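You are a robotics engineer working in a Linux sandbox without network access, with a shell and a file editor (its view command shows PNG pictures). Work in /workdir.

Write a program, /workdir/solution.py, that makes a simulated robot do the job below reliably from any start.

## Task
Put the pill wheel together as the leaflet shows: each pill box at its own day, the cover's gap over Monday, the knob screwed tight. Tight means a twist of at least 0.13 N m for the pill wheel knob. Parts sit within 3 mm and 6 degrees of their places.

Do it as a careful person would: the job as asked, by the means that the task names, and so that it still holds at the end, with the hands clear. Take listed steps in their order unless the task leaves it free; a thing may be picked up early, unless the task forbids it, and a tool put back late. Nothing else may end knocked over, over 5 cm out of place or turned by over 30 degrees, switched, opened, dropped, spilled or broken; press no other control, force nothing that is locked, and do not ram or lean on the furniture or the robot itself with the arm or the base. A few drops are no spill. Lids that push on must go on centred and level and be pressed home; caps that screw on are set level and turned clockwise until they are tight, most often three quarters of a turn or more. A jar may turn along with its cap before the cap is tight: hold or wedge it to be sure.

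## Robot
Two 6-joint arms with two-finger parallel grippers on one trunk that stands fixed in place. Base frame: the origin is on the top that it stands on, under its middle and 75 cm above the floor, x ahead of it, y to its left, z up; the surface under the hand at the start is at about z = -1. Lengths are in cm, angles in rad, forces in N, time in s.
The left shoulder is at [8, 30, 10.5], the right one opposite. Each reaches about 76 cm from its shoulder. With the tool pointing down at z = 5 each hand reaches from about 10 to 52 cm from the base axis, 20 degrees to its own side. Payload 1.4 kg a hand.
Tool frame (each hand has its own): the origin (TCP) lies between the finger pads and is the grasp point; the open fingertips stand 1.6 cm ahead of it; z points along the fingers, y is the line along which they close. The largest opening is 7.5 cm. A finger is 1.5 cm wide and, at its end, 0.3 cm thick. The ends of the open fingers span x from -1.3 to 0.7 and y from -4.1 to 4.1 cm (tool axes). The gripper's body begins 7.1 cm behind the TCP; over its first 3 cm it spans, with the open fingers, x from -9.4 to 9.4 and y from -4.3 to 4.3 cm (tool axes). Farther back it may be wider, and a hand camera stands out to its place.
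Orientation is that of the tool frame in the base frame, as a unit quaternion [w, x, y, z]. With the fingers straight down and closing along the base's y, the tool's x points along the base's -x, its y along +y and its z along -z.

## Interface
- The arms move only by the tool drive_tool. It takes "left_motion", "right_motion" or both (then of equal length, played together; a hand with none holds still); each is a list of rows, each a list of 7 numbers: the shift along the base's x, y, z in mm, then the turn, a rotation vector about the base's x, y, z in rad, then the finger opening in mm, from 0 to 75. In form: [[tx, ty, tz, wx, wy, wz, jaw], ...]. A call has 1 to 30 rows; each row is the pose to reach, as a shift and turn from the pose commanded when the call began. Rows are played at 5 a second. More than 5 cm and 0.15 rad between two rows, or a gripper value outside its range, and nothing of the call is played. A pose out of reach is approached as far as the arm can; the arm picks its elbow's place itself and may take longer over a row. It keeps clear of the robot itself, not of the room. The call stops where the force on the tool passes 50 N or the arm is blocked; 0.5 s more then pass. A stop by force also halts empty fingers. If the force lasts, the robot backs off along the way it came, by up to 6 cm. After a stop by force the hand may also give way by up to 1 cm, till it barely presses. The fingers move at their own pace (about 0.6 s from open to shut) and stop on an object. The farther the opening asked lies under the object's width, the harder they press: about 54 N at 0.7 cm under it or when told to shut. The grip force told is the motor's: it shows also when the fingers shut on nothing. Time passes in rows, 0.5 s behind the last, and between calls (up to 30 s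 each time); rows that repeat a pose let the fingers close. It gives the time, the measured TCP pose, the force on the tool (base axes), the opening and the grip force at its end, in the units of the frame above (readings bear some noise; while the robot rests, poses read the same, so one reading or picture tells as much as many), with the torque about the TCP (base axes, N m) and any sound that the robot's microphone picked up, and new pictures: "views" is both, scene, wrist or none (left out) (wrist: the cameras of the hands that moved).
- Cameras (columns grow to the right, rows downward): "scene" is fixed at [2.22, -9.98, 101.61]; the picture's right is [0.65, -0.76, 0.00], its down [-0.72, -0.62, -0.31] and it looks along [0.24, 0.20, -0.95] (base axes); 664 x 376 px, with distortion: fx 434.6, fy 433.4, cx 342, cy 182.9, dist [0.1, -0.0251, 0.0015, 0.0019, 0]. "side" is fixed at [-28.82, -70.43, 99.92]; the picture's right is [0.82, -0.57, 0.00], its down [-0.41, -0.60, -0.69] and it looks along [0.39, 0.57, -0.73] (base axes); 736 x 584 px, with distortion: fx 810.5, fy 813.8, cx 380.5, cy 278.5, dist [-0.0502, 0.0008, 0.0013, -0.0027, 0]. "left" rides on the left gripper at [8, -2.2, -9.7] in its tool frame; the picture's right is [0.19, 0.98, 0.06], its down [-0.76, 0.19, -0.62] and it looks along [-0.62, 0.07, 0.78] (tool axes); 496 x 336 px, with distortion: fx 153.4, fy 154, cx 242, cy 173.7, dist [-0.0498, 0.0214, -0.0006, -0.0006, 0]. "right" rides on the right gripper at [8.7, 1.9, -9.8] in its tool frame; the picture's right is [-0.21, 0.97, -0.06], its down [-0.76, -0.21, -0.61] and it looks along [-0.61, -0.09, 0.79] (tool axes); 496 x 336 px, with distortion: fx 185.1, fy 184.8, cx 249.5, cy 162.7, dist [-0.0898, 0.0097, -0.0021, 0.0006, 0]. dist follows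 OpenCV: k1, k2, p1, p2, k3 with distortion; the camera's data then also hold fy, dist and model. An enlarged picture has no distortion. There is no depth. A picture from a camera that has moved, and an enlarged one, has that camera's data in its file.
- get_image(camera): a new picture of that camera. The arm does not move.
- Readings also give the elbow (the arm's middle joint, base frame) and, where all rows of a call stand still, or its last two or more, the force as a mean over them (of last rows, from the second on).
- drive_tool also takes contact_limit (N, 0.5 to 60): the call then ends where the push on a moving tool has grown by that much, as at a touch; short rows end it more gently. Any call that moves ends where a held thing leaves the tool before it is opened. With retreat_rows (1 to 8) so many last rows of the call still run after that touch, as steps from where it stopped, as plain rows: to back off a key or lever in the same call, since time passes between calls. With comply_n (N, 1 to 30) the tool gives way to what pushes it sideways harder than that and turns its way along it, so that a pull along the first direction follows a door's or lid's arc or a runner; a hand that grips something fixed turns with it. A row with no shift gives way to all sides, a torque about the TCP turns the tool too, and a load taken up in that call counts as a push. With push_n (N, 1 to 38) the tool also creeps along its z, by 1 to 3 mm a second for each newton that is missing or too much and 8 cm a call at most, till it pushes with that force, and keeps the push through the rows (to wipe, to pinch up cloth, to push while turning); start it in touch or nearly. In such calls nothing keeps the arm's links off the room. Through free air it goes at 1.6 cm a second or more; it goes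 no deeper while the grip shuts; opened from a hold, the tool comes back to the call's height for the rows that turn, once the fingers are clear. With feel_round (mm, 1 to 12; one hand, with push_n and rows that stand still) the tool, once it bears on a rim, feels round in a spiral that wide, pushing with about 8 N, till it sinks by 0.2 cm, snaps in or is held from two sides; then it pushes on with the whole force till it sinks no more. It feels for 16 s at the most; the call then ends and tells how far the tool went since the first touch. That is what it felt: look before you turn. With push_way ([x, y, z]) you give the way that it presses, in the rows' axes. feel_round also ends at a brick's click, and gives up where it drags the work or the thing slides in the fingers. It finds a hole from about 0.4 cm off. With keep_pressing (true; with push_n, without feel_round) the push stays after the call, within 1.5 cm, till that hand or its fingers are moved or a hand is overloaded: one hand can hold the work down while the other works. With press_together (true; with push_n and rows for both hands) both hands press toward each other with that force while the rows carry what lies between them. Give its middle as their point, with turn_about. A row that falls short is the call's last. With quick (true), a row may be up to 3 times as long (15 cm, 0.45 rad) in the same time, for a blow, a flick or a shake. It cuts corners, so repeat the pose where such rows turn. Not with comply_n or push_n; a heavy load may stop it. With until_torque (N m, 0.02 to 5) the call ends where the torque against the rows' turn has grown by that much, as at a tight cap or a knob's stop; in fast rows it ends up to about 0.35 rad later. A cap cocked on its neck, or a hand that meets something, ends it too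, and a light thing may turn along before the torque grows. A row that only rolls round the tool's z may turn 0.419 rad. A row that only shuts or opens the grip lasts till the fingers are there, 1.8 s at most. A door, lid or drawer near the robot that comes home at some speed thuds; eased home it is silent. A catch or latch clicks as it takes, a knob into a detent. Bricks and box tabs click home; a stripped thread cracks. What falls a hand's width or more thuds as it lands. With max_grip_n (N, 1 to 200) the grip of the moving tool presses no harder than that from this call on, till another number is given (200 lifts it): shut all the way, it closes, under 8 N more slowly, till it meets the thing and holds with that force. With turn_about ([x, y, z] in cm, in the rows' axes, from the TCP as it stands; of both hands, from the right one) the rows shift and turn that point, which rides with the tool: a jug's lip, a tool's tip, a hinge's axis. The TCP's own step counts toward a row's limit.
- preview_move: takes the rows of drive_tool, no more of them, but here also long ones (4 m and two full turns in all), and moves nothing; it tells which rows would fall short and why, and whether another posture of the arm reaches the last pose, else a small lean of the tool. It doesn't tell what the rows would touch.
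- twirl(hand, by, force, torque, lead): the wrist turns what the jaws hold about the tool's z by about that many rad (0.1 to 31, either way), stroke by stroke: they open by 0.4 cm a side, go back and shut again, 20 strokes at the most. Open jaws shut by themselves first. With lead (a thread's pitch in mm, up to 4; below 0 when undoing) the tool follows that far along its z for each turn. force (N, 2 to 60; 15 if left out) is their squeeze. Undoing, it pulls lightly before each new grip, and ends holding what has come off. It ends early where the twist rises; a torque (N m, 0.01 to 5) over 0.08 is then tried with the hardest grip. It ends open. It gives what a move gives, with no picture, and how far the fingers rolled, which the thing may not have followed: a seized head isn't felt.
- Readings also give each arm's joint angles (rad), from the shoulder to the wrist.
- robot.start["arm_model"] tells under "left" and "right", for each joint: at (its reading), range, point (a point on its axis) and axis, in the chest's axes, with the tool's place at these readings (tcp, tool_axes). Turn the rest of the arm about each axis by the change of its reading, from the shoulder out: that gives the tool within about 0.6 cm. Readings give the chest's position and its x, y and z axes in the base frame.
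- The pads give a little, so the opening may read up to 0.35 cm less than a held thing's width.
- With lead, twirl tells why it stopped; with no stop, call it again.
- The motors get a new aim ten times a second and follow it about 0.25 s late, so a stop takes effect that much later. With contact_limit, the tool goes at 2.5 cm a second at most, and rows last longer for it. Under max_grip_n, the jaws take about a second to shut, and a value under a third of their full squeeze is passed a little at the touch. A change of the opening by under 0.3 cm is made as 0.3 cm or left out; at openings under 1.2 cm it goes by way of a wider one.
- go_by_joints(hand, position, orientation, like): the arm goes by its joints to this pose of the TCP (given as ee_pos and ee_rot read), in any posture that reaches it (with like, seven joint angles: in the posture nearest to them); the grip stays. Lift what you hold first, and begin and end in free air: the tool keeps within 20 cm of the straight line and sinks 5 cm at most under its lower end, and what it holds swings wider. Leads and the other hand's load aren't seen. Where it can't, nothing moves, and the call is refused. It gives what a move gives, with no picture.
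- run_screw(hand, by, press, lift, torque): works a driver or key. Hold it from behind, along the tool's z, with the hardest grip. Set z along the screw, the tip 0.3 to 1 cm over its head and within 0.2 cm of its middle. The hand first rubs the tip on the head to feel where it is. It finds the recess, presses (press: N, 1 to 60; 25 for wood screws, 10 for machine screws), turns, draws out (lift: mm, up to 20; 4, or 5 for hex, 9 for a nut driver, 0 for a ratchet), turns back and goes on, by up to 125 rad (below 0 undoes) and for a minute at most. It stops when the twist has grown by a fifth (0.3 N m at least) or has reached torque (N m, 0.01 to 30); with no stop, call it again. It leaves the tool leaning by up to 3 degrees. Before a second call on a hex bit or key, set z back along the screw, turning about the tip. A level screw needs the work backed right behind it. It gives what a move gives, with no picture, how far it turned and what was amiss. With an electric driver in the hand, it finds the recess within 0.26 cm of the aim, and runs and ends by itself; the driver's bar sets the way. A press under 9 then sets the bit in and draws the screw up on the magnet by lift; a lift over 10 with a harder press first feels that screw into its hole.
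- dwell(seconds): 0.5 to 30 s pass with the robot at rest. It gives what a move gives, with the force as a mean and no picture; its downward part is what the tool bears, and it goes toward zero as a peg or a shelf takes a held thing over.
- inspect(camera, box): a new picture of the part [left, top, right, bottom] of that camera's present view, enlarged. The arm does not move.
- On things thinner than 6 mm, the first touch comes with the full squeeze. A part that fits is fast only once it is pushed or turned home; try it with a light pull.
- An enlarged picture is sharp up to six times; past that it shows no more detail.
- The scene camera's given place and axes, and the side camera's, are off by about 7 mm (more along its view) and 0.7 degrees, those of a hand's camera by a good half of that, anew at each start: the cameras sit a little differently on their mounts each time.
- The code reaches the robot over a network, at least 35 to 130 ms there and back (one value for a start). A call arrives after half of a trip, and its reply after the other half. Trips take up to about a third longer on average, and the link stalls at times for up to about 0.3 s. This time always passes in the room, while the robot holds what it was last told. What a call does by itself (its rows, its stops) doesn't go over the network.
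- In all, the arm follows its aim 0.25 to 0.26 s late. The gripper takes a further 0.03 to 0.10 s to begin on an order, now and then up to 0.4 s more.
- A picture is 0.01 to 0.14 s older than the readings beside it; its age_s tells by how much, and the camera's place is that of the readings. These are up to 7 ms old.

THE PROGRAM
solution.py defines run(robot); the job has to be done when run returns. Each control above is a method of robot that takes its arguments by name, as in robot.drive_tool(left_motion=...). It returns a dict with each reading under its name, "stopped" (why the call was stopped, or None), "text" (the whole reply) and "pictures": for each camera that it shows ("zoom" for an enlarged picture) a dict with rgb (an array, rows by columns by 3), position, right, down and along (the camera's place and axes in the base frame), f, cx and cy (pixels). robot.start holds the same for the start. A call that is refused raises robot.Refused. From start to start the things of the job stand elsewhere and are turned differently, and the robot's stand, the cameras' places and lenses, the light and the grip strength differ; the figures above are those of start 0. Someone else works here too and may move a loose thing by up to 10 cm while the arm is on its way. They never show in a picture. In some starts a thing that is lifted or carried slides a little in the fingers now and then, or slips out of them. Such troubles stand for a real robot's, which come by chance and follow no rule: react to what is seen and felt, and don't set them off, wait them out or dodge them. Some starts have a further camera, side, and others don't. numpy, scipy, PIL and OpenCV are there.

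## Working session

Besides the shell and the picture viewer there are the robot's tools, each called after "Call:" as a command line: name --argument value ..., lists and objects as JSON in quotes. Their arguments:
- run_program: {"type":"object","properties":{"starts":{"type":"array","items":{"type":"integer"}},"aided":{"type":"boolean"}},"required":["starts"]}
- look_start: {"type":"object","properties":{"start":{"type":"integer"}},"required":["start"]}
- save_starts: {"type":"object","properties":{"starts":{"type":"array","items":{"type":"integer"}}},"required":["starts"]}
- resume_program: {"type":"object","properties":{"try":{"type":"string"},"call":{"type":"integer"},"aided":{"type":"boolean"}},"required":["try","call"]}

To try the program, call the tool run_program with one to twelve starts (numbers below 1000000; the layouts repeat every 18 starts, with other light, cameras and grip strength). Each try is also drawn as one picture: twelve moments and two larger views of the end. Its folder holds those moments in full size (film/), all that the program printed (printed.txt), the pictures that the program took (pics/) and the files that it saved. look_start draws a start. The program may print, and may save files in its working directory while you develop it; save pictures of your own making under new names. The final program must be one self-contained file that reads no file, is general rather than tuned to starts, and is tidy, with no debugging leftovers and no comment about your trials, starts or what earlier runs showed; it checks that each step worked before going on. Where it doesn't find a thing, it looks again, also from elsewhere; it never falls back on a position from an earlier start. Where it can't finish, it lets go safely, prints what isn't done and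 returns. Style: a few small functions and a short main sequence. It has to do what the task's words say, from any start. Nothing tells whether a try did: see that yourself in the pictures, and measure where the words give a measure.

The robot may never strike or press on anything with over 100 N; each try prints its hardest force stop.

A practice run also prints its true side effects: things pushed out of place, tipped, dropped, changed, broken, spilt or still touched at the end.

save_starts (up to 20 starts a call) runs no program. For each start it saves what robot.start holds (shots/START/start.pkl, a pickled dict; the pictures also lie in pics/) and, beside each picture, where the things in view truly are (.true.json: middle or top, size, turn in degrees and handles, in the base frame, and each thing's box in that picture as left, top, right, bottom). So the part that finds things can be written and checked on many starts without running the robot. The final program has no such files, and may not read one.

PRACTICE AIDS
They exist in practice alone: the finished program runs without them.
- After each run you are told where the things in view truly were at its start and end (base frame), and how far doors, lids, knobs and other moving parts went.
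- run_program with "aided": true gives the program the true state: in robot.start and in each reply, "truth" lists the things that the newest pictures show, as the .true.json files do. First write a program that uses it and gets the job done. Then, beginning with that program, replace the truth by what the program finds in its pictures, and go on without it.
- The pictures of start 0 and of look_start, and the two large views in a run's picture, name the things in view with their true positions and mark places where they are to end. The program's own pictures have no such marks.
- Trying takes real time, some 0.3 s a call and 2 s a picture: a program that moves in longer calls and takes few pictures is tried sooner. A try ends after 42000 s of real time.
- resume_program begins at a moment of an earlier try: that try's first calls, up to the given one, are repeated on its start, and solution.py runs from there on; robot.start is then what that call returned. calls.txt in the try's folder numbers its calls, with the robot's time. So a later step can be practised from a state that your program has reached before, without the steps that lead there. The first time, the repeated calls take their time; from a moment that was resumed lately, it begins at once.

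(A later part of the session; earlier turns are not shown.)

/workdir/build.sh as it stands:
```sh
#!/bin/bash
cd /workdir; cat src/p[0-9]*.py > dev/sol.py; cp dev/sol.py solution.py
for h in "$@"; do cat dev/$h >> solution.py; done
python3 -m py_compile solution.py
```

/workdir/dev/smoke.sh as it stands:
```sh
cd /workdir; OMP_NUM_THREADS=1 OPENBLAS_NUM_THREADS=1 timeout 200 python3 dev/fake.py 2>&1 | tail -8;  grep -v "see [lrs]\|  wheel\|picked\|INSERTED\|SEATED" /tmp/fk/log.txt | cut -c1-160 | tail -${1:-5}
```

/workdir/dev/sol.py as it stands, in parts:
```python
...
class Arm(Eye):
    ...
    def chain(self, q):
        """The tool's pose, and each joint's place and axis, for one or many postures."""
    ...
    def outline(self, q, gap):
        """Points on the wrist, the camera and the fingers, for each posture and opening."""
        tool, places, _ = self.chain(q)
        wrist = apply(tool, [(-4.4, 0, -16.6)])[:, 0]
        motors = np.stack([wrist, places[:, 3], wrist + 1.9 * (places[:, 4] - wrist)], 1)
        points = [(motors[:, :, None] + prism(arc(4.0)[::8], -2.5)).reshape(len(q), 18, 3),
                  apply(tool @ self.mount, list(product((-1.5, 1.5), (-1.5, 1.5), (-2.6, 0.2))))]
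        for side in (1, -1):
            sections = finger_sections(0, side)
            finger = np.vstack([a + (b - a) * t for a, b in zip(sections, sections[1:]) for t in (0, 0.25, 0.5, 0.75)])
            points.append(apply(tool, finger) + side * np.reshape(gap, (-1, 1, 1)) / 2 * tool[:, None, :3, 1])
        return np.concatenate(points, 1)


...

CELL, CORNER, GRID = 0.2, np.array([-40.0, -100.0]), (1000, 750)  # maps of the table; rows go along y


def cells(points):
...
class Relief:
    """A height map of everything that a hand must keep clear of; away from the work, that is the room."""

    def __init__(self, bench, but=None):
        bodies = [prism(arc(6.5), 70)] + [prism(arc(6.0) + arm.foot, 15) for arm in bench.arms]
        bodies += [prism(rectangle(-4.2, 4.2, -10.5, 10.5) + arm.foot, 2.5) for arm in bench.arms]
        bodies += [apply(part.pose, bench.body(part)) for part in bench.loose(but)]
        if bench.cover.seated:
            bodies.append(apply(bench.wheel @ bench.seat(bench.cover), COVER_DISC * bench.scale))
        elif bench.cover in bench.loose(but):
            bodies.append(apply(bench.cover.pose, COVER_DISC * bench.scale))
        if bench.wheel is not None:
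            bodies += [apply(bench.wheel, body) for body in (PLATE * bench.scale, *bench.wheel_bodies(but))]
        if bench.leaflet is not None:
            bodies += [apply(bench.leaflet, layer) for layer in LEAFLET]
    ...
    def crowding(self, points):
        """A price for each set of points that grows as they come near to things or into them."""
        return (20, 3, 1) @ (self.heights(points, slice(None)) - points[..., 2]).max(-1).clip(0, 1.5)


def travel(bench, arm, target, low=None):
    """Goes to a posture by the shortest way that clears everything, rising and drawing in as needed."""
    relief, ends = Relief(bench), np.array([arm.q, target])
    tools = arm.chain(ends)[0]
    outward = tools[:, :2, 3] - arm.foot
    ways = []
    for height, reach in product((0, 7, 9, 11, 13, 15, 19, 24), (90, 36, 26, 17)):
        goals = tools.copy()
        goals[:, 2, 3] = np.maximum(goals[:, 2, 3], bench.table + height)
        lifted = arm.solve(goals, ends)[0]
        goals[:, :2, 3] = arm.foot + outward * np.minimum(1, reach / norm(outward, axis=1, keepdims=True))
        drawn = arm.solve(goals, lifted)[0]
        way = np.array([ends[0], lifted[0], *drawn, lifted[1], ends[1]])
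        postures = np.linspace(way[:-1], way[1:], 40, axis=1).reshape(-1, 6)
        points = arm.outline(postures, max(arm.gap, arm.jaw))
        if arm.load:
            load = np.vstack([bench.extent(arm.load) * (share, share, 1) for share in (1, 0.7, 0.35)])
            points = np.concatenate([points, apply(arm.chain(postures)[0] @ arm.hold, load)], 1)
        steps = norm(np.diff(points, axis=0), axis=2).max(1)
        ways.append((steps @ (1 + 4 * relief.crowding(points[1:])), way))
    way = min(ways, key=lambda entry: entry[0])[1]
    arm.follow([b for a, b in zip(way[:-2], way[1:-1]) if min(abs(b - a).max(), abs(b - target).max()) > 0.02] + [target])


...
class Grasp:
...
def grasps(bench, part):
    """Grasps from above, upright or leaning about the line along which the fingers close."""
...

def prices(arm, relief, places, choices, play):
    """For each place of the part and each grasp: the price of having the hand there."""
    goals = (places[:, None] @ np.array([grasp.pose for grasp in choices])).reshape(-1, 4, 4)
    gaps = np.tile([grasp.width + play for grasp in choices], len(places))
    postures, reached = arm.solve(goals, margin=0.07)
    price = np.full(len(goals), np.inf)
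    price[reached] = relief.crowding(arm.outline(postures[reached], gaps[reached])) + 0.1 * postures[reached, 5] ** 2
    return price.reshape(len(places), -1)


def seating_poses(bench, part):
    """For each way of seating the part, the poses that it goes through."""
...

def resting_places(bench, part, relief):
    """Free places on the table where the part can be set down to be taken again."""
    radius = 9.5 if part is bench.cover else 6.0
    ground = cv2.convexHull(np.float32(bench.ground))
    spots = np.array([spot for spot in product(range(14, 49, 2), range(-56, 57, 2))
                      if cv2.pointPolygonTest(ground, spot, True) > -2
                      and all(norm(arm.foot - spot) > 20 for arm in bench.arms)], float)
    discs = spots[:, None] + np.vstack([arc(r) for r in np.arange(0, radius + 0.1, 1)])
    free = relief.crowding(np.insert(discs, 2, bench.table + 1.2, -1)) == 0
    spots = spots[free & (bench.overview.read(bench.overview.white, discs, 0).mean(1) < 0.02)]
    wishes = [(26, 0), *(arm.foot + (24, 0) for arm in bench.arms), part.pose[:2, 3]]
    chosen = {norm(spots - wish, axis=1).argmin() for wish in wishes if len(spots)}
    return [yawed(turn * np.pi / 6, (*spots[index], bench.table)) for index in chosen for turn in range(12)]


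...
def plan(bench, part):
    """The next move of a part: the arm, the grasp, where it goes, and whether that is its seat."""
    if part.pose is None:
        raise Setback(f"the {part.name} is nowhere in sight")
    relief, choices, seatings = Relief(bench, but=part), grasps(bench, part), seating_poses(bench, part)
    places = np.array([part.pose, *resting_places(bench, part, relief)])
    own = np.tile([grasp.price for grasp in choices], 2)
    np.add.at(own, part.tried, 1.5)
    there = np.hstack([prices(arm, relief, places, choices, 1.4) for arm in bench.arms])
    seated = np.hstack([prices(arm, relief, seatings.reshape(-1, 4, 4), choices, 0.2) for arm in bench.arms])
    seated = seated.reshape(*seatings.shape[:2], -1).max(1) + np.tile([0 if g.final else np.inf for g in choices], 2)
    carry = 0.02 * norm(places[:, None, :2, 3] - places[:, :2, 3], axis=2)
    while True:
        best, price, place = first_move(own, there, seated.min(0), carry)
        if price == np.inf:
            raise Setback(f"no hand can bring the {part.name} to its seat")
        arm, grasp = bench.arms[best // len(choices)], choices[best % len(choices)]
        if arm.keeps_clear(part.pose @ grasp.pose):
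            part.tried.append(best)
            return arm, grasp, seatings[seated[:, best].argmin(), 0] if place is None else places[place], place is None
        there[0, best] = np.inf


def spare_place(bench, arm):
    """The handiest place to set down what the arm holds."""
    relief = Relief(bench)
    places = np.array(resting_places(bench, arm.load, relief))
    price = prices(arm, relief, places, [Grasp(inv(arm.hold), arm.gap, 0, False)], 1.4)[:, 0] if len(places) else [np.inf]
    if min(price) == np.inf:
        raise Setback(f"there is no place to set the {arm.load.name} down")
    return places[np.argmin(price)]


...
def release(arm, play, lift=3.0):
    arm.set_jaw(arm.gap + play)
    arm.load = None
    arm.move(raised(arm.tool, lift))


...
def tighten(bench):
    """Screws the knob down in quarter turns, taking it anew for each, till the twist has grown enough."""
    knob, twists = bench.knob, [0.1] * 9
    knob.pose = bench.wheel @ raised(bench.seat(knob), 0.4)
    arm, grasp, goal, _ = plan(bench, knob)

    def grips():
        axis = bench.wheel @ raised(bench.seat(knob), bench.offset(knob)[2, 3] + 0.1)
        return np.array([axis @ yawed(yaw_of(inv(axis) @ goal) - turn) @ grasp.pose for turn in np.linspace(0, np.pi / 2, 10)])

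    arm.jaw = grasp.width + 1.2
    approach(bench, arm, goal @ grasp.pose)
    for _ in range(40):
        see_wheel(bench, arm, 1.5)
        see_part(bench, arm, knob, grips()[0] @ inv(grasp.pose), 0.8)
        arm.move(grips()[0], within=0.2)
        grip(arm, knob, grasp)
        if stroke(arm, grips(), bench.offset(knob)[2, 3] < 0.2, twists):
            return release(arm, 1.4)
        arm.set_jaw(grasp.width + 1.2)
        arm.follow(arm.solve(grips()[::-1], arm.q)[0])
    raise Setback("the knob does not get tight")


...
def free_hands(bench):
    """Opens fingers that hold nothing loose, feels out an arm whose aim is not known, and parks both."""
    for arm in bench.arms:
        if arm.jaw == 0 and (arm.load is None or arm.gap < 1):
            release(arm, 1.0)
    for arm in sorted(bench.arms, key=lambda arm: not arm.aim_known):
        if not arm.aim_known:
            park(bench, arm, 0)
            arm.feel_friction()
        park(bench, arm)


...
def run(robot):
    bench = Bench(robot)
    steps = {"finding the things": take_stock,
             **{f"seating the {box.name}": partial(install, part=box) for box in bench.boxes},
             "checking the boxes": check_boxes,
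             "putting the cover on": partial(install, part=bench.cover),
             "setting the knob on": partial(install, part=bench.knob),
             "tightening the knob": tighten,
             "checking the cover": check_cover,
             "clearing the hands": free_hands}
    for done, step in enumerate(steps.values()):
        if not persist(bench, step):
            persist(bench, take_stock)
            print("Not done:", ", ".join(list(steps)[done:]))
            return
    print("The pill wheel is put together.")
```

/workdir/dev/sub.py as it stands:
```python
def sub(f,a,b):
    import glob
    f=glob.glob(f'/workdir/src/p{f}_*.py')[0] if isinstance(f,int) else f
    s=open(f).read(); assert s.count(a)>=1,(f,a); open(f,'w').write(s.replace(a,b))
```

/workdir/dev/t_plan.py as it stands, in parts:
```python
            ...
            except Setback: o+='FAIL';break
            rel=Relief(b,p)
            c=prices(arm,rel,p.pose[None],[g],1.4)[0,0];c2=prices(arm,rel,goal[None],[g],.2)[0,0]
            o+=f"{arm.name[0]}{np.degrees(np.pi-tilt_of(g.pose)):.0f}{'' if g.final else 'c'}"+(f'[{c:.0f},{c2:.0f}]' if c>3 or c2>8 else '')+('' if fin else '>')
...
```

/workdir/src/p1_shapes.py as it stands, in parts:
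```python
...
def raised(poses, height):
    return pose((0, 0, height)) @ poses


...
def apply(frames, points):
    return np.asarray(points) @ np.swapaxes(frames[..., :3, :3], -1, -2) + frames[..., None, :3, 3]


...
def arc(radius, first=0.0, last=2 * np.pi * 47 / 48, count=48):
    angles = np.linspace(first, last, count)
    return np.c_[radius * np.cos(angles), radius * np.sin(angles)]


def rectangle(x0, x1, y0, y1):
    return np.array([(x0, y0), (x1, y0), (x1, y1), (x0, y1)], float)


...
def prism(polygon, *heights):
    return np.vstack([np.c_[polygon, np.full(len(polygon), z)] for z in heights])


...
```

```bash
cd /workdir; PYTHONPATH=dev:$PYTHONPATH python3 - <<'E'
from sub import sub
sub(3,'"""Points on the wrist, the camera and the fingers,','"""Points on the forearm, the wrist, the camera and the fingers,')
sub(3,'''        points = [(motors[''','''        points = [np.linspace(places[:, 2], places[:, 3], 9, axis=1),
                  (motors[''')
sub(4,'''    """A height map of everything that a hand must keep clear of; away from the work, that is the room."""

    def __init__(self, bench, but=None):
        bodies = [prism(arc(6.5), 70)] + [prism(arc(6.0) + arm.foot, 15) for arm in bench.arms]
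        bodies += [prism(rectangle(-4.2, 4.2, -10.5, 10.5) + arm.foot, 2.5) for arm in bench.arms]
''','''    """A height map of everything that the mover, an arm, must keep clear of; away from the work, that is the room."""

    def __init__(self, bench, mover=None, but=None):
        bodies = [prism(arc(6.5), 70)] + [prism(arc(6.0) + arm.foot, 15) for arm in bench.arms]
        bodies += [prism(rectangle(-4.2, 4.2, -10.5, 10.5) + arm.foot, 2.5) for arm in bench.arms]
        bodies += [prism(arc(11.5) + arm.foot, 45) for arm in bench.arms if mover not in (None, arm)]
''')
sub(4,"relief, ends = Relief(bench), np.array","relief, ends = Relief(bench, arm), np.array")
sub(4,'''            points = np.concatenate([points, apply(arm.chain(postures)[0] @ arm.hold, load)], 1)''','''            points = np.concatenate([points, apply(raised(arm.chain(postures)[0], -SLIDE) @ arm.hold, load)], 1)''')
sub(4,'''rows go along y
''','''rows go along y
SLIDE = 1.5  # room kept under a carried part, in case it slides in the fingers
''')
sub(6,"def prices(arm, relief, places, choices, play):","def prices(bench, arm, part, places, choices, play):")
sub(6,'''    price = np.full(len(goals), np.inf)
''','''    relief, price = Relief(bench, arm, part), np.full(len(goals), np.inf)
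''')
sub(6,"def resting_places(bench, part, relief):","def resting_places(bench, part):")
sub(6,"    free = relief.crowding(","    free = Relief(bench, but=part).crowding(")
sub(6,'''    relief, choices, seatings = Relief(bench, but=part), grasps(bench, part), seating_poses(bench, part)
    places = np.array([part.pose, *resting_places(bench, part, relief)])''','''    choices, seatings = grasps(bench, part), seating_poses(bench, part)
    places = np.array([part.pose, *resting_places(bench, part)])''')
sub(6,"prices(arm, relief, places, choices, 1.4)","prices(bench, arm, part, places, choices, 1.4)")
sub(6,"prices(arm, relief, seatings.reshape","prices(bench, arm, part, seatings.reshape")
sub(6,'''    relief = Relief(bench)
    places = np.array(resting_places(bench, arm.load, relief))
    price = prices(arm, relief, places, [Grasp(inv(arm.hold), arm.gap, 0, False)], 1.4)[:, 0] if len(places) else [np.inf]
''','''    places, grasp = np.array(resting_places(bench, arm.load)), Grasp(inv(arm.hold), arm.gap, 0, False)
    price = prices(bench, arm, arm.load, places, [grasp], 1.4)[:, 0] if len(places) else [np.inf]
''')
sub(7,"            return release(arm, 1.4)","            return")
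sub(7,"            release(arm, 1.0)","            release(arm, 1.4)")
sub(7,'''             "tightening the knob": tighten,
''','''             "tightening the knob": tighten,
             "letting the knob go": free_hands,
''')
sub('dev/t_plan.py',"prices(arm,rel,","prices(b,arm,p,")
sub('dev/t_plan.py',"            rel=Relief(b,p)\n","")
E
./build.sh dbg.py; cd dev; export OMP_NUM_THREADS=1 OPENBLAS_NUM_THREADS=1; (python3 t_plan.py 0 1 2 4 5 6 7 8 > /tmp/plan_b0.txt & python3 t_plan.py 9 10 11 12 13 14 15 16 17 > /tmp/plan_b1.txt; wait); diff <(cat /tmp/plan_a?.txt | sed 's/ [0-9]*s$//') <(cat /tmp/plan_b?.txt| sed 's/ [0-9]*s$//'); cd ..; bash dev/smoke.sh 2>&1 | tail -8; ./build.sh dbg.py
```

```text
1,3c1,3
< 0:  Mo:r0>r0 Tu:l10 We:l20 Th:l10>r10 Fr:l10 Sa:r10 Su:r10 co:r0 kn:l0
< 1:  Mo:l0 Tu:l0 We:r0>l0 Th:l10>l20 Fr:l10 Sa:r0>l0 Su:l0>l0 co:l0 kn:l0
< 2:  Mo:l0>r0 Tu:r10 We:r10 Th:r20 Fr:r10 Sa:l0>r0 Su:r20 co:r0 kn:r0
---
> 0:  Mo:r0>r0 Tu:l10 We:l20 Th:l10c>r10 Fr:l10 Sa:r10 Su:r10 co:r0 kn:l0
> 1:  Mo:l0 Tu:l0 We:r0>l0 Th:l10>l20 Fr:l10 Sa:r0>l0 Su:l0>l0 co:l20 kn:l0
> 2:  Mo:l0>r0 Tu:r10 We:r10 Th:r20 Fr:l0>r10 Sa:l0>r0 Su:r20 co:r0 kn:r0
8c8
< 8:  Mo:r0>l0 Tu:l0>l20 We:r10c>r0 Th:r0>r10 Fr:r20>r0 Sa:l10 Su:l20 co:r0 kn:r0
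---
> 8:  Mo:l0c>l0 Tu:l0>l20 We:r10c>r0 Th:r0>r10 Fr:r20>r0 Sa:l10 Su:l20 co:r0 kn:r0
11,12c11,12
< 11:  Mo:r0 Tu:r10 We:r30c>r20 Th:l0c>r0 Fr:r0 Sa:r0 Su:r0>r20 co:r0 kn:r0
< 12:  Mo:r10 Tu:r10 We:l30 Th:l0 Fr:r10>r0 Sa:l0 Su:r20 co:r0 kn:r0
---
> 11:  Mo:r0 Tu:r10 We:r30c>r20 Th:l0c>r0 Fr:l30 Sa:r0 Su:r0>r20 co:r0 kn:r0
> 12:  Mo:l10 Tu:r10 We:l30 Th:l0 Fr:r10>r0 Sa:l0 Su:r20 co:r0 kn:r0
16c16
< 16:  Mo:l30 Tu:r20 We:l0 Th:r20 Fr:l20 Sa:r10 Su:r20 co:r0 kn:r0
---
> 16:  Mo:l30 Tu:r20 We:l0 Th:r20 Fr:l20 Sa:r20 Su:r20 co:r0 kn:r0
Looking again: the right arm was stopped: test.
Looking again: the right arm was stopped: test.
The pill wheel is put together.
[427 518s] STROKE gap 3.378324117359361 False (0.50) False
[436 531s] STROKE gap 3.378324117359361 False (0.50) False
[445 544s] STROKE gap 3.378324117359361 True (0.50) True
[453 560s] MISPLACED [] (-0.0 0.0 -1.4 -0.0 -0.0 -0.0)
[455 566s] END real 76
```

Call:
run_program --starts '[46,50,126,127,128,130,131,133,135,137,138,142]'

```text
start 46: the program ran to its end; ended at 1295 s after 823 calls; force stops 0; side effects: none; picture: runs/031_start46/film.png
truly, at the start (base frame, cm): pill wheel base middle [30.0, -3.8, 3.2], turned -104.0 degrees; monday pill box middle [11.8, 13.9, 0.9], turned 152.0 degrees; tuesday pill box middle [40.9, -33.6, 0.9], turned 85.0 degrees; wednesday pill box middle [36.3, 33.5, 0.9], turned -38.0 degrees; thursday pill box middle [15.2, -22.3, 0.9], turned 1.0 degrees; friday pill box middle [36.2, -19.7, 0.9], turned 55.0 degrees; saturday pill box middle [37.3, 12.3, 0.9], turned 141.0 degrees; sunday pill box middle [22.1, 15.6, 0.9], turned -175.0 degrees; pill wheel cover middle [21.7, -39.0, 0.1], turned 35.0 degrees; pill wheel knob middle [37.7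, 23.4, 0.4], turned 55.0 degrees; medicine box middle [58.2, -45.8, 0.5], turned -105.0 degrees; coaster middle [62.2, 42.3, -0.4], turned 54.0 degrees; pill wheel leaflet middle [59.8, -6.2, 12.7], turned -88.0 degrees; medicine box middle [63.2, -62.0, 0.6], turned -142.0 degrees
truly, at the end (base frame, cm): pill wheel base middle [29.5, -3.2, 3.2], turned -107.0 degrees; monday pill box middle [24.9, -1.7, 2.7], turned 163.0 degrees; tuesday pill box middle [27.7, 1.2, 2.7], turned 112.0 degrees; wednesday pill box middle [31.8, 0.9, 2.7], turned 61.0 degrees; thursday pill box middle [34.2, -2.4, 2.7], turned 9.0 degrees; friday pill box middle [32.9, -6.4, 2.7], turned -43.0 degrees; saturday pill box middle [29.1, -8.0, 2.7], turned -94.0 degrees; sunday pill box middle [25.6, -5.9, 2.7], turned -146.0 degrees; pill wheel cover middle [29.8, -3.3, 5.2], turned 163.0 degrees; pill wheel knob middle [29.5, -3.2, 7.1], turned 146.0 degrees
Looking again: the right arm was stopped: right hand out of reach, approached as far as the arm can.
The pill wheel is put together.

start 50: the program ran to its end; ended at 1081 s after 548 calls; force stops 0; side effects: none; picture: runs/031_start50/film.png
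truly, at the start (base frame, cm): pill wheel base middle [38.3, -10.5, 3.3], turned 4.0 degrees; monday pill box middle [44.1, -39.7, 0.8], turned -77.0 degrees; tuesday pill box middle [44.5, 19.3, 0.8], turned -78.0 degrees; wednesday pill box middle [24.2, -14.6, 0.8], turned -104.0 degrees; thursday pill box middle [19.7, -4.7, 0.8], turned -179.0 degrees; friday pill box middle [43.2, -26.9, 0.8], turned 129.0 degrees; saturday pill box middle [30.8, 18.6, 0.8], turned -166.0 degrees; sunday pill box middle [42.7, 6.0, 0.8], turned -26.0 degrees; pill wheel cover middle [28.0, -43.8, -0.1], turned 41.0 degrees; pill wheel knob middle [23.2, 31.8, 0.2], turned 87.0 degrees; pill wheel leaflet middle [64.2, -8.6, 12.6], turned -93.0 degrees; coaster middle [70.0, 40.7, -0.7], turned -43.0 degrees; medicine box middle [62.2, -52.8, 0.2], turned -129.0 degrees
truly, at the end (base frame, cm): pill wheel base middle [38.3, -10.5, 3.3], turned 4.0 degrees; monday pill box middle [38.7, -15.6, 2.7], turned -86.0 degrees; tuesday pill box middle [34.5, -14.0, 2.7], turned -137.0 degrees; wednesday pill box middle [33.2, -9.6, 2.7], turned 171.0 degrees; thursday pill box middle [35.7, -6.0, 2.7], turned 120.0 degrees; friday pill box middle [41.2, -31.0, 1.2], turned -103.0 degrees; saturday pill box middle [30.8, 18.6, 0.8], turned -166.0 degrees; sunday pill box middle [42.7, 6.0, 0.8], turned -26.0 degrees; pill wheel cover middle [28.0, -43.8, -0.1], turned 41.0 degrees; pill wheel knob middle [23.2, 31.8, 0.2], turned 87.0 degrees
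Looking again: the right arm was stopped: stopped in row 5 (right hand): the held thing left the tool; the commanded pose is now the measured one.
Looking again: the Friday box is nowhere in sight.
Looking again: the Friday box is nowhere in sight.
Looking again: the Friday box is nowhere in sight.
Looking again: the Friday box is nowhere in sight.
Looking again: the Friday box is nowhere in sight.
Looking again: the Friday box is nowhere in sight.
Not done: seating the Friday box, seating the Saturday box, seating the Sunday box, checking the boxes, putting the cover on, setting the knob on, tightening the knob, letting the knob go, checking the cover, clearing the hands

start 126: the program ran to its end; ended at 1288 s after 854 calls; force stops 0; side effects: none; picture: runs/031_start126/film.png
truly, at the start (base frame, cm): pill wheel base middle [32.7, 3.6, 3.3], turned -101.0 degrees; monday pill box middle [40.6, -26.4, 0.8], turned -79.0 degrees; tuesday pill box middle [27.9, 34.9, 0.8], turned 93.0 degrees; wednesday pill box middle [37.7, 24.2, 0.8], turned 167.0 degrees; thursday pill box middle [22.4, 27.0, 0.8], turned 61.0 degrees; friday pill box middle [20.3, 37.4, 0.8], turned -176.0 degrees; saturday pill box middle [29.1, -11.7, 0.8], turned 0.0 degrees; sunday pill box middle [38.6, -12.8, 0.8], turned -42.0 degrees; pill wheel cover middle [24.2, -27.3, -0.1], turned -92.0 degrees; pill wheel knob middle [39.1, 30.3, 0.2], turned -140.0 degrees; medicine box middle [66.5, -31.3, 0.3], turned -44.0 degrees; pill wheel leaflet middle [59.9, 5.7, 13.0], turned -100.0 degrees; coaster middle [66.0, 55.0, -0.7], turned -84.0 degrees; medicine box middle [71.1, -49.6, 0.2], turned -59.0 degrees
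truly, at the end (base frame, cm): pill wheel base middle [38.8, 11.5, 3.3], turned -101.0 degrees; monday pill box middle [33.7, 12.5, 2.7], turned 169.0 degrees; tuesday pill box middle [36.4, 16.1, 2.7], turned 118.0 degrees; wednesday pill box middle [40.8, 16.2, 2.7], turned 66.0 degrees; thursday pill box middle [43.7, 12.8, 2.7], turned 15.0 degrees; friday pill box middle [42.9, 8.4, 2.7], turned -37.0 degrees; saturday pill box middle [38.9, 6.3, 2.7], turned -88.0 degrees; sunday pill box middle [34.8, 8.2, 2.7], turned -140.0 degrees; pill wheel cover middle [39.1, 11.5, 5.4], turned 169.0 degrees; pill wheel knob middle [38.8, 11.5, 7.5], turned 104.0 degrees
Looking again: the left hand's camera does not find the wheel.
The pill wheel is put together.

start 127: the program ran to its end; ended at 1326 s after 848 calls; force stops 0; side effects: none; picture: runs/031_start127/film.png
truly, at the start (base frame, cm): pill wheel base middle [41.2, 19.2, 2.9], turned -66.0 degrees; monday pill box middle [43.4, 38.0, 0.6], turned 2.0 degrees; tuesday pill box middle [37.7, 3.9, 0.6], turned 167.0 degrees; wednesday pill box middle [20.5, 3.1, 0.6], turned -153.0 degrees; thursday pill box middle [49.4, 34.2, 0.6], turned -98.0 degrees; friday pill box middle [20.3, 39.0, 0.6], turned -125.0 degrees; saturday pill box middle [38.7, -13.7, 0.6], turned -79.0 degrees; sunday pill box middle [35.6, 37.8, 0.6], turned 89.0 degrees; pill wheel cover middle [24.5, -18.2, -0.2], turned 42.0 degrees; pill wheel knob middle [32.1, 43.3, 0.1], turned -21.0 degrees; medicine box middle [62.5, -21.7, 0.2], turned -78.0 degrees; pill wheel leaflet middle [65.8, 15.5, 13.0], turned -94.0 degrees; medicine box middle [68.6, -44.3, 0.2], turned -140.0 degrees; coaster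 middle [62.9, 62.9, -0.7], turned -62.0 degrees
truly, at the end (base frame, cm): pill wheel base middle [41.4, 19.4, 2.9], turned -67.0 degrees; monday pill box middle [37.0, 17.6, 2.3], turned -157.0 degrees; tuesday pill box middle [37.2, 21.7, 2.3], turned 151.0 degrees; wednesday pill box middle [40.5, 24.0, 2.3], turned 101.0 degrees; thursday pill box middle [44.5, 22.9, 2.3], turned 49.0 degrees; friday pill box middle [46.1, 19.1, 2.3], turned -3.0 degrees; saturday pill box middle [44.1, 15.6, 2.3], turned -54.0 degrees; sunday pill box middle [40.0, 14.9, 2.3], turned -105.0 degrees; pill wheel cover middle [41.7, 19.6, 4.8], turned -157.0 degrees; pill wheel knob middle [41.4, 19.4, 6.7], turned -72.0 degrees
Looking again: the Tuesday box is not where it should be.
The pill wheel is put together.

start 128: the program ran to its end; ended at 1274 s after 752 calls; force stops 0; side effects: none; picture: runs/031_start128/film.png
truly, at the start (base frame, cm): pill wheel base middle [35.7, -12.1, 3.4], turned -79.0 degrees; monday pill box middle [40.1, 26.0, 1.1], turned 50.0 degrees; tuesday pill box middle [44.2, -33.5, 1.1], turned 83.0 degrees; wednesday pill box middle [37.8, 5.0, 1.1], turned -178.0 degrees; thursday pill box middle [32.8, -28.9, 1.1], turned 132.0 degrees; friday pill box middle [20.7, 14.7, 1.1], turned -138.0 degrees; saturday pill box middle [43.5, 14.3, 1.1], turned 170.0 degrees; sunday pill box middle [22.3, -30.2, 1.1], turned -161.0 degrees; pill wheel cover middle [21.7, -42.8, 0.3], turned 26.0 degrees; pill wheel knob middle [17.0, -0.7, 0.6], turned -145.0 degrees; pill wheel leaflet middle [62.0, -21.1, 13.2], turned -88.0 degrees; coaster middle [66.6, 33.9, -0.2], turned 150.0 degrees; medicine box middle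 [67.2, -53.7, 0.6], turned -81.0 degrees
truly, at the end (base frame, cm): pill wheel base middle [35.5, -11.2, 3.4], turned -84.0 degrees; monday pill box middle [30.7, -11.7, 2.9], turned -174.0 degrees; tuesday pill box middle [32.1, -7.8, 2.9], turned 135.0 degrees; wednesday pill box middle [36.0, -6.4, 2.9], turned 83.0 degrees; thursday pill box middle [39.5, -8.6, 2.9], turned 31.0 degrees; friday pill box middle [39.9, -12.8, 2.9], turned -19.0 degrees; saturday pill box middle [37.0, -15.6, 2.9], turned -71.0 degrees; sunday pill box middle [32.9, -15.2, 2.9], turned -122.0 degrees; pill wheel cover middle [35.8, -11.1, 5.4], turned -172.0 degrees; pill wheel knob middle [35.5, -11.2, 7.3], turned 78.0 degrees
Looking again: the Wednesday box is not where it should be.
The pill wheel is put together.

start 130: the program ran to its end; ended at 1266 s after 820 calls; force stops 0; side effects: none; picture: runs/031_start130/film.png
truly, at the start (base frame, cm): pill wheel base middle [34.5, -10.3, 3.4], turned -111.0 degrees; monday pill box middle [23.8, -27.0, 1.1], turned 9.0 degrees; tuesday pill box middle [36.5, -29.5, 1.1], turned -41.0 degrees; wednesday pill box middle [26.6, 8.7, 1.1], turned 88.0 degrees; thursday pill box middle [12.7, 19.8, 1.1], turned -147.0 degrees; friday pill box middle [41.8, -38.8, 1.1], turned 90.0 degrees; saturday pill box middle [36.2, 6.7, 1.1], turned -2.0 degrees; sunday pill box middle [27.7, 17.3, 1.1], turned 129.0 degrees; pill wheel cover middle [22.3, -43.5, 0.3], turned 55.0 degrees; pill wheel knob middle [37.7, 14.6, 0.5], turned 167.0 degrees; pill wheel leaflet middle [62.0, -20.6, 13.0], turned -91.0 degrees; coaster middle [63.7, 32.9, -0.3], turned -98.0 degrees; medicine box middle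 [67.4, -54.1, 0.6], turned -48.0 degrees; medicine box middle [58.6, -66.3, 0.6], turned -137.0 degrees
truly, at the end (base frame, cm): pill wheel base middle [34.4, -10.2, 3.4], turned -111.0 degrees; monday pill box middle [29.8, -8.4, 2.9], turned 160.0 degrees; tuesday pill box middle [32.9, -5.6, 2.9], turned 108.0 degrees; wednesday pill box middle [37.0, -6.2, 2.9], turned 56.0 degrees; thursday pill box middle [39.2, -9.8, 2.9], turned 5.0 degrees; friday pill box middle [37.7, -13.8, 2.9], turned -47.0 degrees; saturday pill box middle [33.7, -15.1, 2.9], turned -98.0 degrees; sunday pill box middle [30.2, -12.7, 2.9], turned -150.0 degrees; pill wheel cover middle [34.7, -10.3, 5.5], turned 159.0 degrees; pill wheel knob middle [34.4, -10.2, 7.4], turned 55.0 degrees
The pill wheel is put together.

start 131: the program ran to its end; ended at 1186 s after 721 calls; force stops 0; side effects: none; picture: runs/031_start131/film.png
truly, at the start (base frame, cm): pill wheel base middle [36.9, -20.7, 4.2], turned 142.0 degrees; monday pill box middle [18.0, 14.6, 1.7], turned -16.0 degrees; tuesday pill box middle [12.1, -13.8, 1.7], turned 42.0 degrees; wednesday pill box middle [25.6, -2.8, 1.7], turned -137.0 degrees; thursday pill box middle [55.1, -21.2, 1.7], turned -21.0 degrees; friday pill box middle [12.2, 1.7, 1.7], turned -42.0 degrees; saturday pill box middle [23.5, -11.0, 1.7], turned 174.0 degrees; sunday pill box middle [33.9, -42.5, 1.7], turned 47.0 degrees; pill wheel cover middle [41.5, -58.3, 0.8], turned 87.0 degrees; pill wheel knob middle [48.3, -32.1, 1.1], turned -114.0 degrees; coaster middle [35.1, 30.6, 0.1], turned 5.0 degrees; pill wheel leaflet middle [65.9, -11.8, 12.2], turned -50.0 degrees; medicine box middle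 [82.1, -36.6, 1.0], turned -23.0 degrees
truly, at the end (base frame, cm): pill wheel base middle [36.8, -20.6, 4.2], turned 142.0 degrees; monday pill box middle [40.1, -16.4, 3.6], turned 52.0 degrees; tuesday pill box middle [42.2, -20.6, 3.6], turned 1.0 degrees; wednesday pill box middle [40.2, -24.7, 3.6], turned -51.0 degrees; thursday pill box middle [35.6, -25.8, 3.6], turned -103.0 degrees; friday pill box middle [32.1, -22.9, 3.6], turned -154.0 degrees; saturday pill box middle [32.0, -18.3, 3.6], turned 155.0 degrees; sunday pill box middle [35.6, -15.4, 3.6], turned 102.0 degrees; pill wheel cover middle [36.6, -20.8, 6.5], turned 51.0 degrees; pill wheel knob middle [36.8, -20.6, 8.6], turned 167.0 degrees; coaster middle [35.1, 30.6, 0.1], turned 5.0 degrees
Looking again: the Saturday box is not where it should be.
The pill wheel is put together.

start 133: the program ran to its end; ended at 1217 s after 743 calls; force stops 0; side effects: none; picture: runs/031_start133/film.png
truly, at the start (base frame, cm): pill wheel base middle [30.3, -0.3, 3.1], turned 168.0 degrees; monday pill box middle [37.5, 18.7, 0.8], turned 149.0 degrees; tuesday pill box middle [37.4, 32.0, 0.8], turned -155.0 degrees; wednesday pill box middle [47.8, -25.0, 0.8], turned 96.0 degrees; thursday pill box middle [24.1, 24.8, 0.8], turned 180.0 degrees; friday pill box middle [44.7, -16.7, 0.8], turned 174.0 degrees; saturday pill box middle [27.1, 14.3, 0.8], turned -176.0 degrees; sunday pill box middle [14.5, -11.1, 0.8], turned -165.0 degrees; pill wheel cover middle [25.9, -33.7, 0.0], turned 20.0 degrees; pill wheel knob middle [16.2, 34.9, 0.2], turned -141.0 degrees; pill wheel leaflet middle [56.7, 14.3, 11.5], turned -73.0 degrees; medicine box middle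 [65.0, -37.9, 0.3], turned -50.0 degrees; coaster middle [62.9, 45.9, -0.6], turned -52.0 degrees; medicine box middle [65.2, -51.3, 0.4], turned -150.0 degrees
truly, at the end (base frame, cm): pill wheel base middle [30.5, -0.2, 3.1], turned 166.0 degrees; monday pill box middle [31.6, 4.5, 2.5], turned 76.0 degrees; tuesday pill box middle [34.9, 1.7, 2.5], turned 25.0 degrees; wednesday pill box middle [34.8, -2.4, 2.5], turned -27.0 degrees; thursday pill box middle [31.5, -5.0, 2.5], turned -78.0 degrees; friday pill box middle [27.5, -3.9, 2.5], turned -130.0 degrees; saturday pill box middle [25.7, -0.1, 2.5], turned 178.0 degrees; sunday pill box middle [27.6, 3.6, 2.5], turned 128.0 degrees; pill wheel cover middle [30.4, -0.5, 5.1], turned 77.0 degrees; pill wheel knob middle [30.5, -0.2, 7.0], turned -132.0 degrees
The pill wheel is put together.

start 135: the program ran to its end; ended at 826 s after 442 calls; force stops 0; side effects: none; picture: runs/031_start135/film.png
truly, at the start (base frame, cm): pill wheel base middle [37.5, -11.9, 3.3], turned -83.0 degrees; monday pill box middle [34.3, 0.1, 1.1], turned 172.0 degrees; tuesday pill box middle [33.9, 15.5, 1.1], turned -74.0 degrees; wednesday pill box middle [38.0, -27.6, 1.1], turned 142.0 degrees; thursday pill box middle [26.4, -31.3, 1.1], turned 89.0 degrees; friday pill box middle [39.9, -44.6, 1.1], turned -75.0 degrees; saturday pill box middle [41.9, 5.4, 1.1], turned -10.0 degrees; sunday pill box middle [19.9, -1.7, 1.1], turned 88.0 degrees; pill wheel cover middle [21.4, -47.3, 0.3], turned 54.0 degrees; pill wheel knob middle [27.8, 15.1, 0.5], turned 131.0 degrees; coaster middle [62.5, 27.3, -0.3], turned -71.0 degrees; pill wheel leaflet middle [60.3, -8.6, 12.7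], turned -97.0 degrees; medicine box middle [61.7, -55.9, 0.7], turned -102.0 degrees
truly, at the end (base frame, cm): pill wheel base middle [37.5, -11.9, 3.3], turned -83.0 degrees; monday pill box middle [34.3, 0.1, 1.1], turned 172.0 degrees; tuesday pill box middle [33.9, 15.5, 1.1], turned -74.0 degrees; wednesday pill box middle [38.0, -27.6, 1.1], turned 142.0 degrees; thursday pill box middle [26.4, -31.3, 1.1], turned 89.0 degrees; friday pill box middle [39.9, -44.6, 1.1], turned -75.0 degrees; saturday pill box middle [41.9, 5.4, 1.1], turned -10.0 degrees; sunday pill box middle [19.9, -1.7, 1.1], turned 88.0 degrees; pill wheel cover middle [21.4, -47.3, 0.3], turned 54.0 degrees; pill wheel knob middle [27.8, 15.1, 0.5], turned 131.0 degrees
Looking again: the views of the wheel disagree.
Looking again: the views of the wheel disagree.
Looking again: the views of the wheel disagree.
Looking again: the views of the wheel disagree.
Looking again: the views of the wheel disagree.
Looking again: the views of the wheel disagree.
Looking again: the views of the wheel disagree.
Looking again: the views of the wheel disagree.
Looking again: the views of the wheel disagree.
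Looking again: the views of the wheel disagree.
Looking again: the views of the wheel disagree.
Looking again: the views of the wheel disagree.
Looking again: the views of the wheel disagree.
Looking again: the views of the wheel disagree.
Not done: finding the things, seating the Monday box, seating the Tuesday box, seating the Wednesday box, seating the Thursday box, seating the Friday box, seating the Saturday box, seating the Sunday box, checking the boxes, putting the cover on, setting the knob on, tightening the knob, letting the knob go, checking the cover, clearing the hands

start 137: the program ran to its end; ended at 1680 s after 947 calls; force stops 0; side effects: none; picture: runs/031_start137/film.png
truly, at the start (base frame, cm): pill wheel base middle [39.5, -14.0, 3.8], turned -21.0 degrees; monday pill box middle [31.6, 7.3, 1.6], turned -7.0 degrees; tuesday pill box middle [19.4, -15.5, 1.6], turned 13.0 degrees; wednesday pill box middle [63.5, -31.3, 1.6], turned -178.0 degrees; thursday pill box middle [13.6, 0.1, 1.6], turned 94.0 degrees; friday pill box middle [5.7, 12.6, 1.6], turned -56.0 degrees; saturday pill box middle [30.4, -2.6, 1.6], turned -146.0 degrees; sunday pill box middle [27.6, -36.2, 1.6], turned 92.0 degrees; pill wheel cover middle [41.0, -55.7, 0.8], turned 88.0 degrees; pill wheel knob middle [47.9, -37.6, 1.0], turned 153.0 degrees; coaster middle [34.7, 31.0, 0.2], turned -64.0 degrees; pill wheel leaflet middle [62.5, -1.8, 14.0], turned -50.0 degrees
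truly, at the end (base frame, cm): pill wheel base middle [34.4, -16.4, 3.8], turned -20.0 degrees; monday pill box middle [36.9, -20.4, 3.3], turned -58.0 degrees; tuesday pill box middle [32.8, -20.9, 3.3], turned -110.0 degrees; wednesday pill box middle [29.9, -17.9, 3.3], turned -161.0 degrees; thursday pill box middle [30.4, -13.8, 3.3], turned 148.0 degrees; friday pill box middle [37.7, -13.0, 3.3], turned 45.0 degrees; saturday pill box middle [39.1, -16.9, 3.3], turned -7.0 degrees; sunday pill box middle [25.3, -1.9, 1.9], turned 5.0 degrees; pill wheel cover middle [41.0, -55.7, 0.8], turned 88.0 degrees; pill wheel knob middle [47.9, -37.6, 1.0], turned 153.0 degrees; coaster middle [34.7, 31.0, 0.2], turned -64.0 degrees
Looking again: the left arm was stopped: left hand out of reach, approached as far as the arm can.
Looking again: the Saturday box is not where it should be.
Looking again: the Saturday box is not where it should be.
Looking again: the Saturday box is not where it should be.
Looking again: the Saturday box is not where it should be.
Looking again: the Saturday box is not where it should be.
Looking again: the Saturday box is not where it should be.
Looking again: the wheel is not where it was.
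Looking again: the right arm was stopped: right hand out of reach, approached as far as the arm can.
Looking again: the right arm was stopped: stopped in row 6 (right hand): the held thing left the tool; the commanded pose is now the measured one.
Looking again: the Sunday box is nowhere in sight.
Looking again: the Sunday box is nowhere in sight.
Looking again: the Sunday box is nowhere in sight.
Looking again: the Sunday box is nowhere in sight.
Not done: seating the Sunday box, checking the boxes, putting the cover on, setting the knob on, tightening the knob, letting the knob go, checking the cover, clearing the hands

start 138: the program ran to its end; ended at 1209 s after 735 calls; force stops 0; side effects: none; picture: runs/031_start138/film.png
truly, at the start (base frame, cm): pill wheel base middle [34.5, -0.1, 3.0], turned -160.0 degrees; monday pill box middle [17.9, 16.8, 0.7], turned -169.0 degrees; tuesday pill box middle [37.8, 13.7, 0.7], turned 82.0 degrees; wednesday pill box middle [46.3, 23.1, 0.7], turned 81.0 degrees; thursday pill box middle [28.1, 16.5, 0.7], turned 148.0 degrees; friday pill box middle [45.0, -32.3, 0.7], turned 110.0 degrees; saturday pill box middle [21.5, 34.5, 0.7], turned 16.0 degrees; sunday pill box middle [17.4, -19.7, 0.7], turned 42.0 degrees; pill wheel cover middle [26.5, -36.5, -0.1], turned 61.0 degrees; pill wheel knob middle [25.4, -18.4, 0.2], turned 128.0 degrees; pill wheel leaflet middle [58.3, -5.4, 13.4], turned -83.0 degrees; medicine box middle [67.4, -37.1, 0.3], turned -135.0 degrees; coaster middle [61.1, 54.1, -0.6], turned -12.0 degrees; medicine box middle [72.1, -52.4, 0.4], turned -145.0 degrees
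truly, at the end (base frame, cm): pill wheel base middle [34.6, 0.0, 3.0], turned -161.0 degrees; monday pill box middle [33.2, 4.5, 2.4], turned 108.0 degrees; tuesday pill box middle [37.2, 3.9, 2.4], turned 57.0 degrees; wednesday pill box middle [39.4, 0.4, 2.4], turned 6.0 degrees; thursday pill box middle [38.0, -3.4, 2.4], turned -46.0 degrees; friday pill box middle [34.0, -4.7, 2.4], turned -97.0 degrees; saturday pill box middle [30.6, -2.5, 2.4], turned -149.0 degrees; sunday pill box middle [30.2, 1.6, 2.4], turned 160.0 degrees; pill wheel cover middle [34.8, -0.3, 5.0], turned 108.0 degrees; pill wheel knob middle [34.6, 0.0, 6.9], turned 51.0 degrees
The pill wheel is put together.

start 142: the program ran to its end; ended at 1353 s after 856 calls; force stops 0; side effects: none; picture: runs/031_start142/film.png
truly, at the start (base frame, cm): pill wheel base middle [37.9, -10.8, 3.3], turned -17.0 degrees; monday pill box middle [43.7, 10.0, 0.8], turned 175.0 degrees; tuesday pill box middle [24.1, 13.8, 0.8], turned -170.0 degrees; wednesday pill box middle [32.8, 17.2, 0.8], turned 69.0 degrees; thursday pill box middle [22.5, -18.7, 0.8], turned -148.0 degrees; friday pill box middle [22.4, 32.0, 0.8], turned 17.0 degrees; saturday pill box middle [17.8, 13.7, 0.8], turned 17.0 degrees; sunday pill box middle [42.8, -35.1, 0.8], turned -88.0 degrees; pill wheel cover middle [22.0, -42.8, -0.1], turned 14.0 degrees; pill wheel knob middle [34.4, -23.9, 0.2], turned -35.0 degrees; medicine box middle [60.9, -44.3, 0.2], turned -35.0 degrees; pill wheel leaflet middle [63.1, -9.6, 12.3], turned -92.0 degrees; coaster middle [65.0, 42.1, -0.7], turned -35.0 degrees; medicine box middle [62.4, -62.3, 0.2], turned -110.0 degrees
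truly, at the end (base frame, cm): pill wheel base middle [37.9, -10.7, 3.3], turned -17.0 degrees; monday pill box middle [36.3, -15.6, 2.7], turned -107.0 degrees; tuesday pill box middle [33.1, -12.6, 2.7], turned -159.0 degrees; wednesday pill box middle [33.4, -8.1, 2.7], turned 150.0 degrees; thursday pill box middle [37.0, -5.5, 2.7], turned 99.0 degrees; friday pill box middle [41.5, -6.9, 2.7], turned 47.0 degrees; saturday pill box middle [43.1, -11.1, 2.7], turned -4.0 degrees; sunday pill box middle [40.8, -14.9, 2.7], turned -56.0 degrees; pill wheel cover middle [38.0, -10.4, 5.4], turned -107.0 degrees; pill wheel knob middle [37.9, -10.7, 7.5], turned 135.0 degrees
Looking again: the Friday box does not go into its seat.
The pill wheel is put together.
```

```bash
cd /workdir; head -42 runs/031_start135/log.txt | cut -c1-130; grep -h "calib resid" runs/03[01]*/log.txt | cut -d']' -f2 | tr '\n' ';'
```

```text
[3 7s] friction left (-6 -9 -17 -10 -10 -7 6 9 17 10 10 7)
[7 18s] friction right (-9 -10 -16 -12 -14 -13 9 10 16 12 14 13)
[11 22s]   wheel 0.95 d (2.3 0.0 8.0 -0.3 0.1 3.2)
[14 31s] mount left 0.55 (0.0 0.0 0.0 0.0 0.0 0.0)
[15 31s]   wheel 0.93 d (-1.2 -16.1 14.4 -2.2 1.9 -0.6)
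[17 34s] mount left 0.44 (0.0 0.0 0.0 0.0 0.0 0.0)
[18 34s]   wheel 0.95 d (-1.4 6.9 -7.0 0.3 0.4 0.2)
[20 38s] mount left 0.53 (0.0 0.0 0.0 0.0 0.0 0.0)
[21 38s]   wheel 0.93 d (8.3 5.7 -0.8 0.3 0.1 -0.0)
[23 42s] mount left 0.53 (0.0 0.0 0.0 0.0 0.0 0.0)
[24 42s]   wheel 0.93 d (-4.9 -5.0 3.1 -0.5 -0.2 0.2)
[29 59s] mount right 0.93 (3.2 -0.7 3.7 -0.0 0.0 -0.1)
[30 59s]   wheel 0.92 d (16.0 -11.0 -5.0 -0.3 2.5 1.3)
[32 63s]   wheel 0.95 d (-4.0 2.0 3.2 0.4 -0.3 -0.2)
[34 67s]   wheel 0.91 d (0.8 3.3 -0.2 0.3 -0.2 -0.1)
[36 71s]   wheel 0.94 d (1.5 -4.0 0.2 -0.7 0.0 0.5)
[39 80s]   wheel 0.94 d (-0.0 -0.0 0.1 -0.3 0.1 -0.0)
[39 80s] calib resid max (7.5) at 12 of 89 rms (0.91)
[39 80s] SETBACK calibrate the views of the wheel disagree share 0.94
[42 80s]   wheel 0.95 d (2.3 0.0 8.0 -0.3 0.1 3.2)
[45 91s] mount left 0.54 (0.0 0.0 0.0 0.0 0.0 0.0)
[46 91s]   wheel 0.92 d (-1.0 -15.9 14.5 -2.2 1.9 -0.5)
[48 94s] mount left 0.42 (0.0 0.0 0.0 0.0 0.0 0.0)
[49 94s]   wheel 0.94 d (-1.3 6.7 -6.8 0.3 0.3 0.2)
[51 98s] mount left 0.44 (0.0 0.0 0.0 0.0 0.0 0.0)
[52 98s]   wheel 0.93 d (7.8 6.1 -1.4 0.4 0.2 -0.0)
[54 102s] mount left 0.53 (0.0 0.0 0.0 0.0 0.0 0.0)
[55 102s]   wheel 0.93 d (-5.4 -5.3 3.4 -0.6 -0.2 0.1)
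[60 119s] mount right 0.94 (0.1 -0.1 -0.0 -0.0 0.0 -0.1)
[61 119s]   wheel 0.93 d (16.2 -11.1 -5.1 -0.3 2.5 1.4)
[63 123s]   wheel 0.95 d (-4.0 2.2 3.3 0.4 -0.3 -0.3)
[65 127s]   wheel 0.91 d (0.1 3.2 -0.3 0.3 -0.1 0.1)
[67 131s]   wheel 0.93 d (2.0 -3.9 0.1 -0.6 -0.0 0.4)
[70 139s]   wheel 0.95 d (0.0 -0.0 0.1 -0.3 0.1 -0.0)
[70 139s] calib resid max (7.5) at 12 of 89 rms (0.86)
[70 139s] SETBACK calibrate the views of the wheel disagree share 0.95
[73 139s]   wheel 0.95 d (2.3 0.0 8.0 -0.3 0.1 3.2)
[76 149s] mount left 0.54 (0.0 0.0 0.0 0.0 0.0 0.0)
[77 149s]   wheel 0.93 d (-1.4 -15.5 14.1 -2.1 1.9 -0.5)
[79 153s] mount left 0.42 (0.0 0.0 0.0 0.0 0.0 0.0)
[80 153s]   wheel 0.95 d (-1.2 6.5 -6.8 0.3 0.3 0.1)
[82 156s] mount left 0.53 (0.0 0.0 0.0 0.0 0.0 0.0)
 calib resid max (2.7) at 5 of 89 rms (0.60); calib resid max (2.0) at 10 of 89 rms (0.58); calib resid max (1.8) at 48 of 89 rms (0.69); calib resid max (2.5) at 29 of 89 rms (0.64); calib resid max (4.0) at 29 of 89 rms (0.86); calib resid max (2.0) at 3 of 89 rms (0.61); calib resid max (3.2) at 65 of 89 rms (0.62); calib resid max (1.4) at 53 of 89 rms (0.61); calib resid max (3.3) at 29 of 89 rms (0.74); calib resid max (1.9) at 53 of 89 rms (0.64); calib resid max (2.8) at 77 of 89 rms (0.61); calib resid max (3.6) at 77 of 89 rms (0.80); calib resid max (2.2) at 36 of 89 rms (0.63); calib resid max (2.1) at 9 of 89 rms (0.67); calib resid max (1.8) at 49 of 89 rms (0.64); calib resid max (1.6) at 5 of 89 rms (0.57); calib resid max (7.5) at 12 of 89 rms (0.91); calib resid max (7.5) at 12 of 89 rms (0.86); calib resid max (7.7) at 12 of 89 rms (0.87); calib resid max (7.6) at 12 of 89 rms (0.85); calib resid max (7.6) at 12 of 89 rms (0.87); calib resid max (7.4) at 12 of 89 rms (0.85); calib resid max (7.6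) at 12 of 89 rms (0.85); calib resid max (7.4) at 12 of 89 rms (0.88); calib resid max (7.5) at 12 of 89 rms (0.84); calib resid max (7.6) at 12 of 89 rms (0.85); calib resid max (7.2) at 12 of 89 rms (0.86); calib resid max (7.5) at 12 of 89 rms (0.84); calib resid max (7.5) at 12 of 89 rms (0.84); calib resid max (7.9) at 12 of 89 rms (0.86); calib resid max (2.7) at 5 of 89 rms (0.67); calib resid max (3.0) at 48 of 89 rms (0.71); calib resid max (1.8) at 10 of 89 rms (0.60); calib resid max (1.5) at 49 of 89 rms (0.60); calib resid max (2.0) at 53 of 89 rms (0.68);
```

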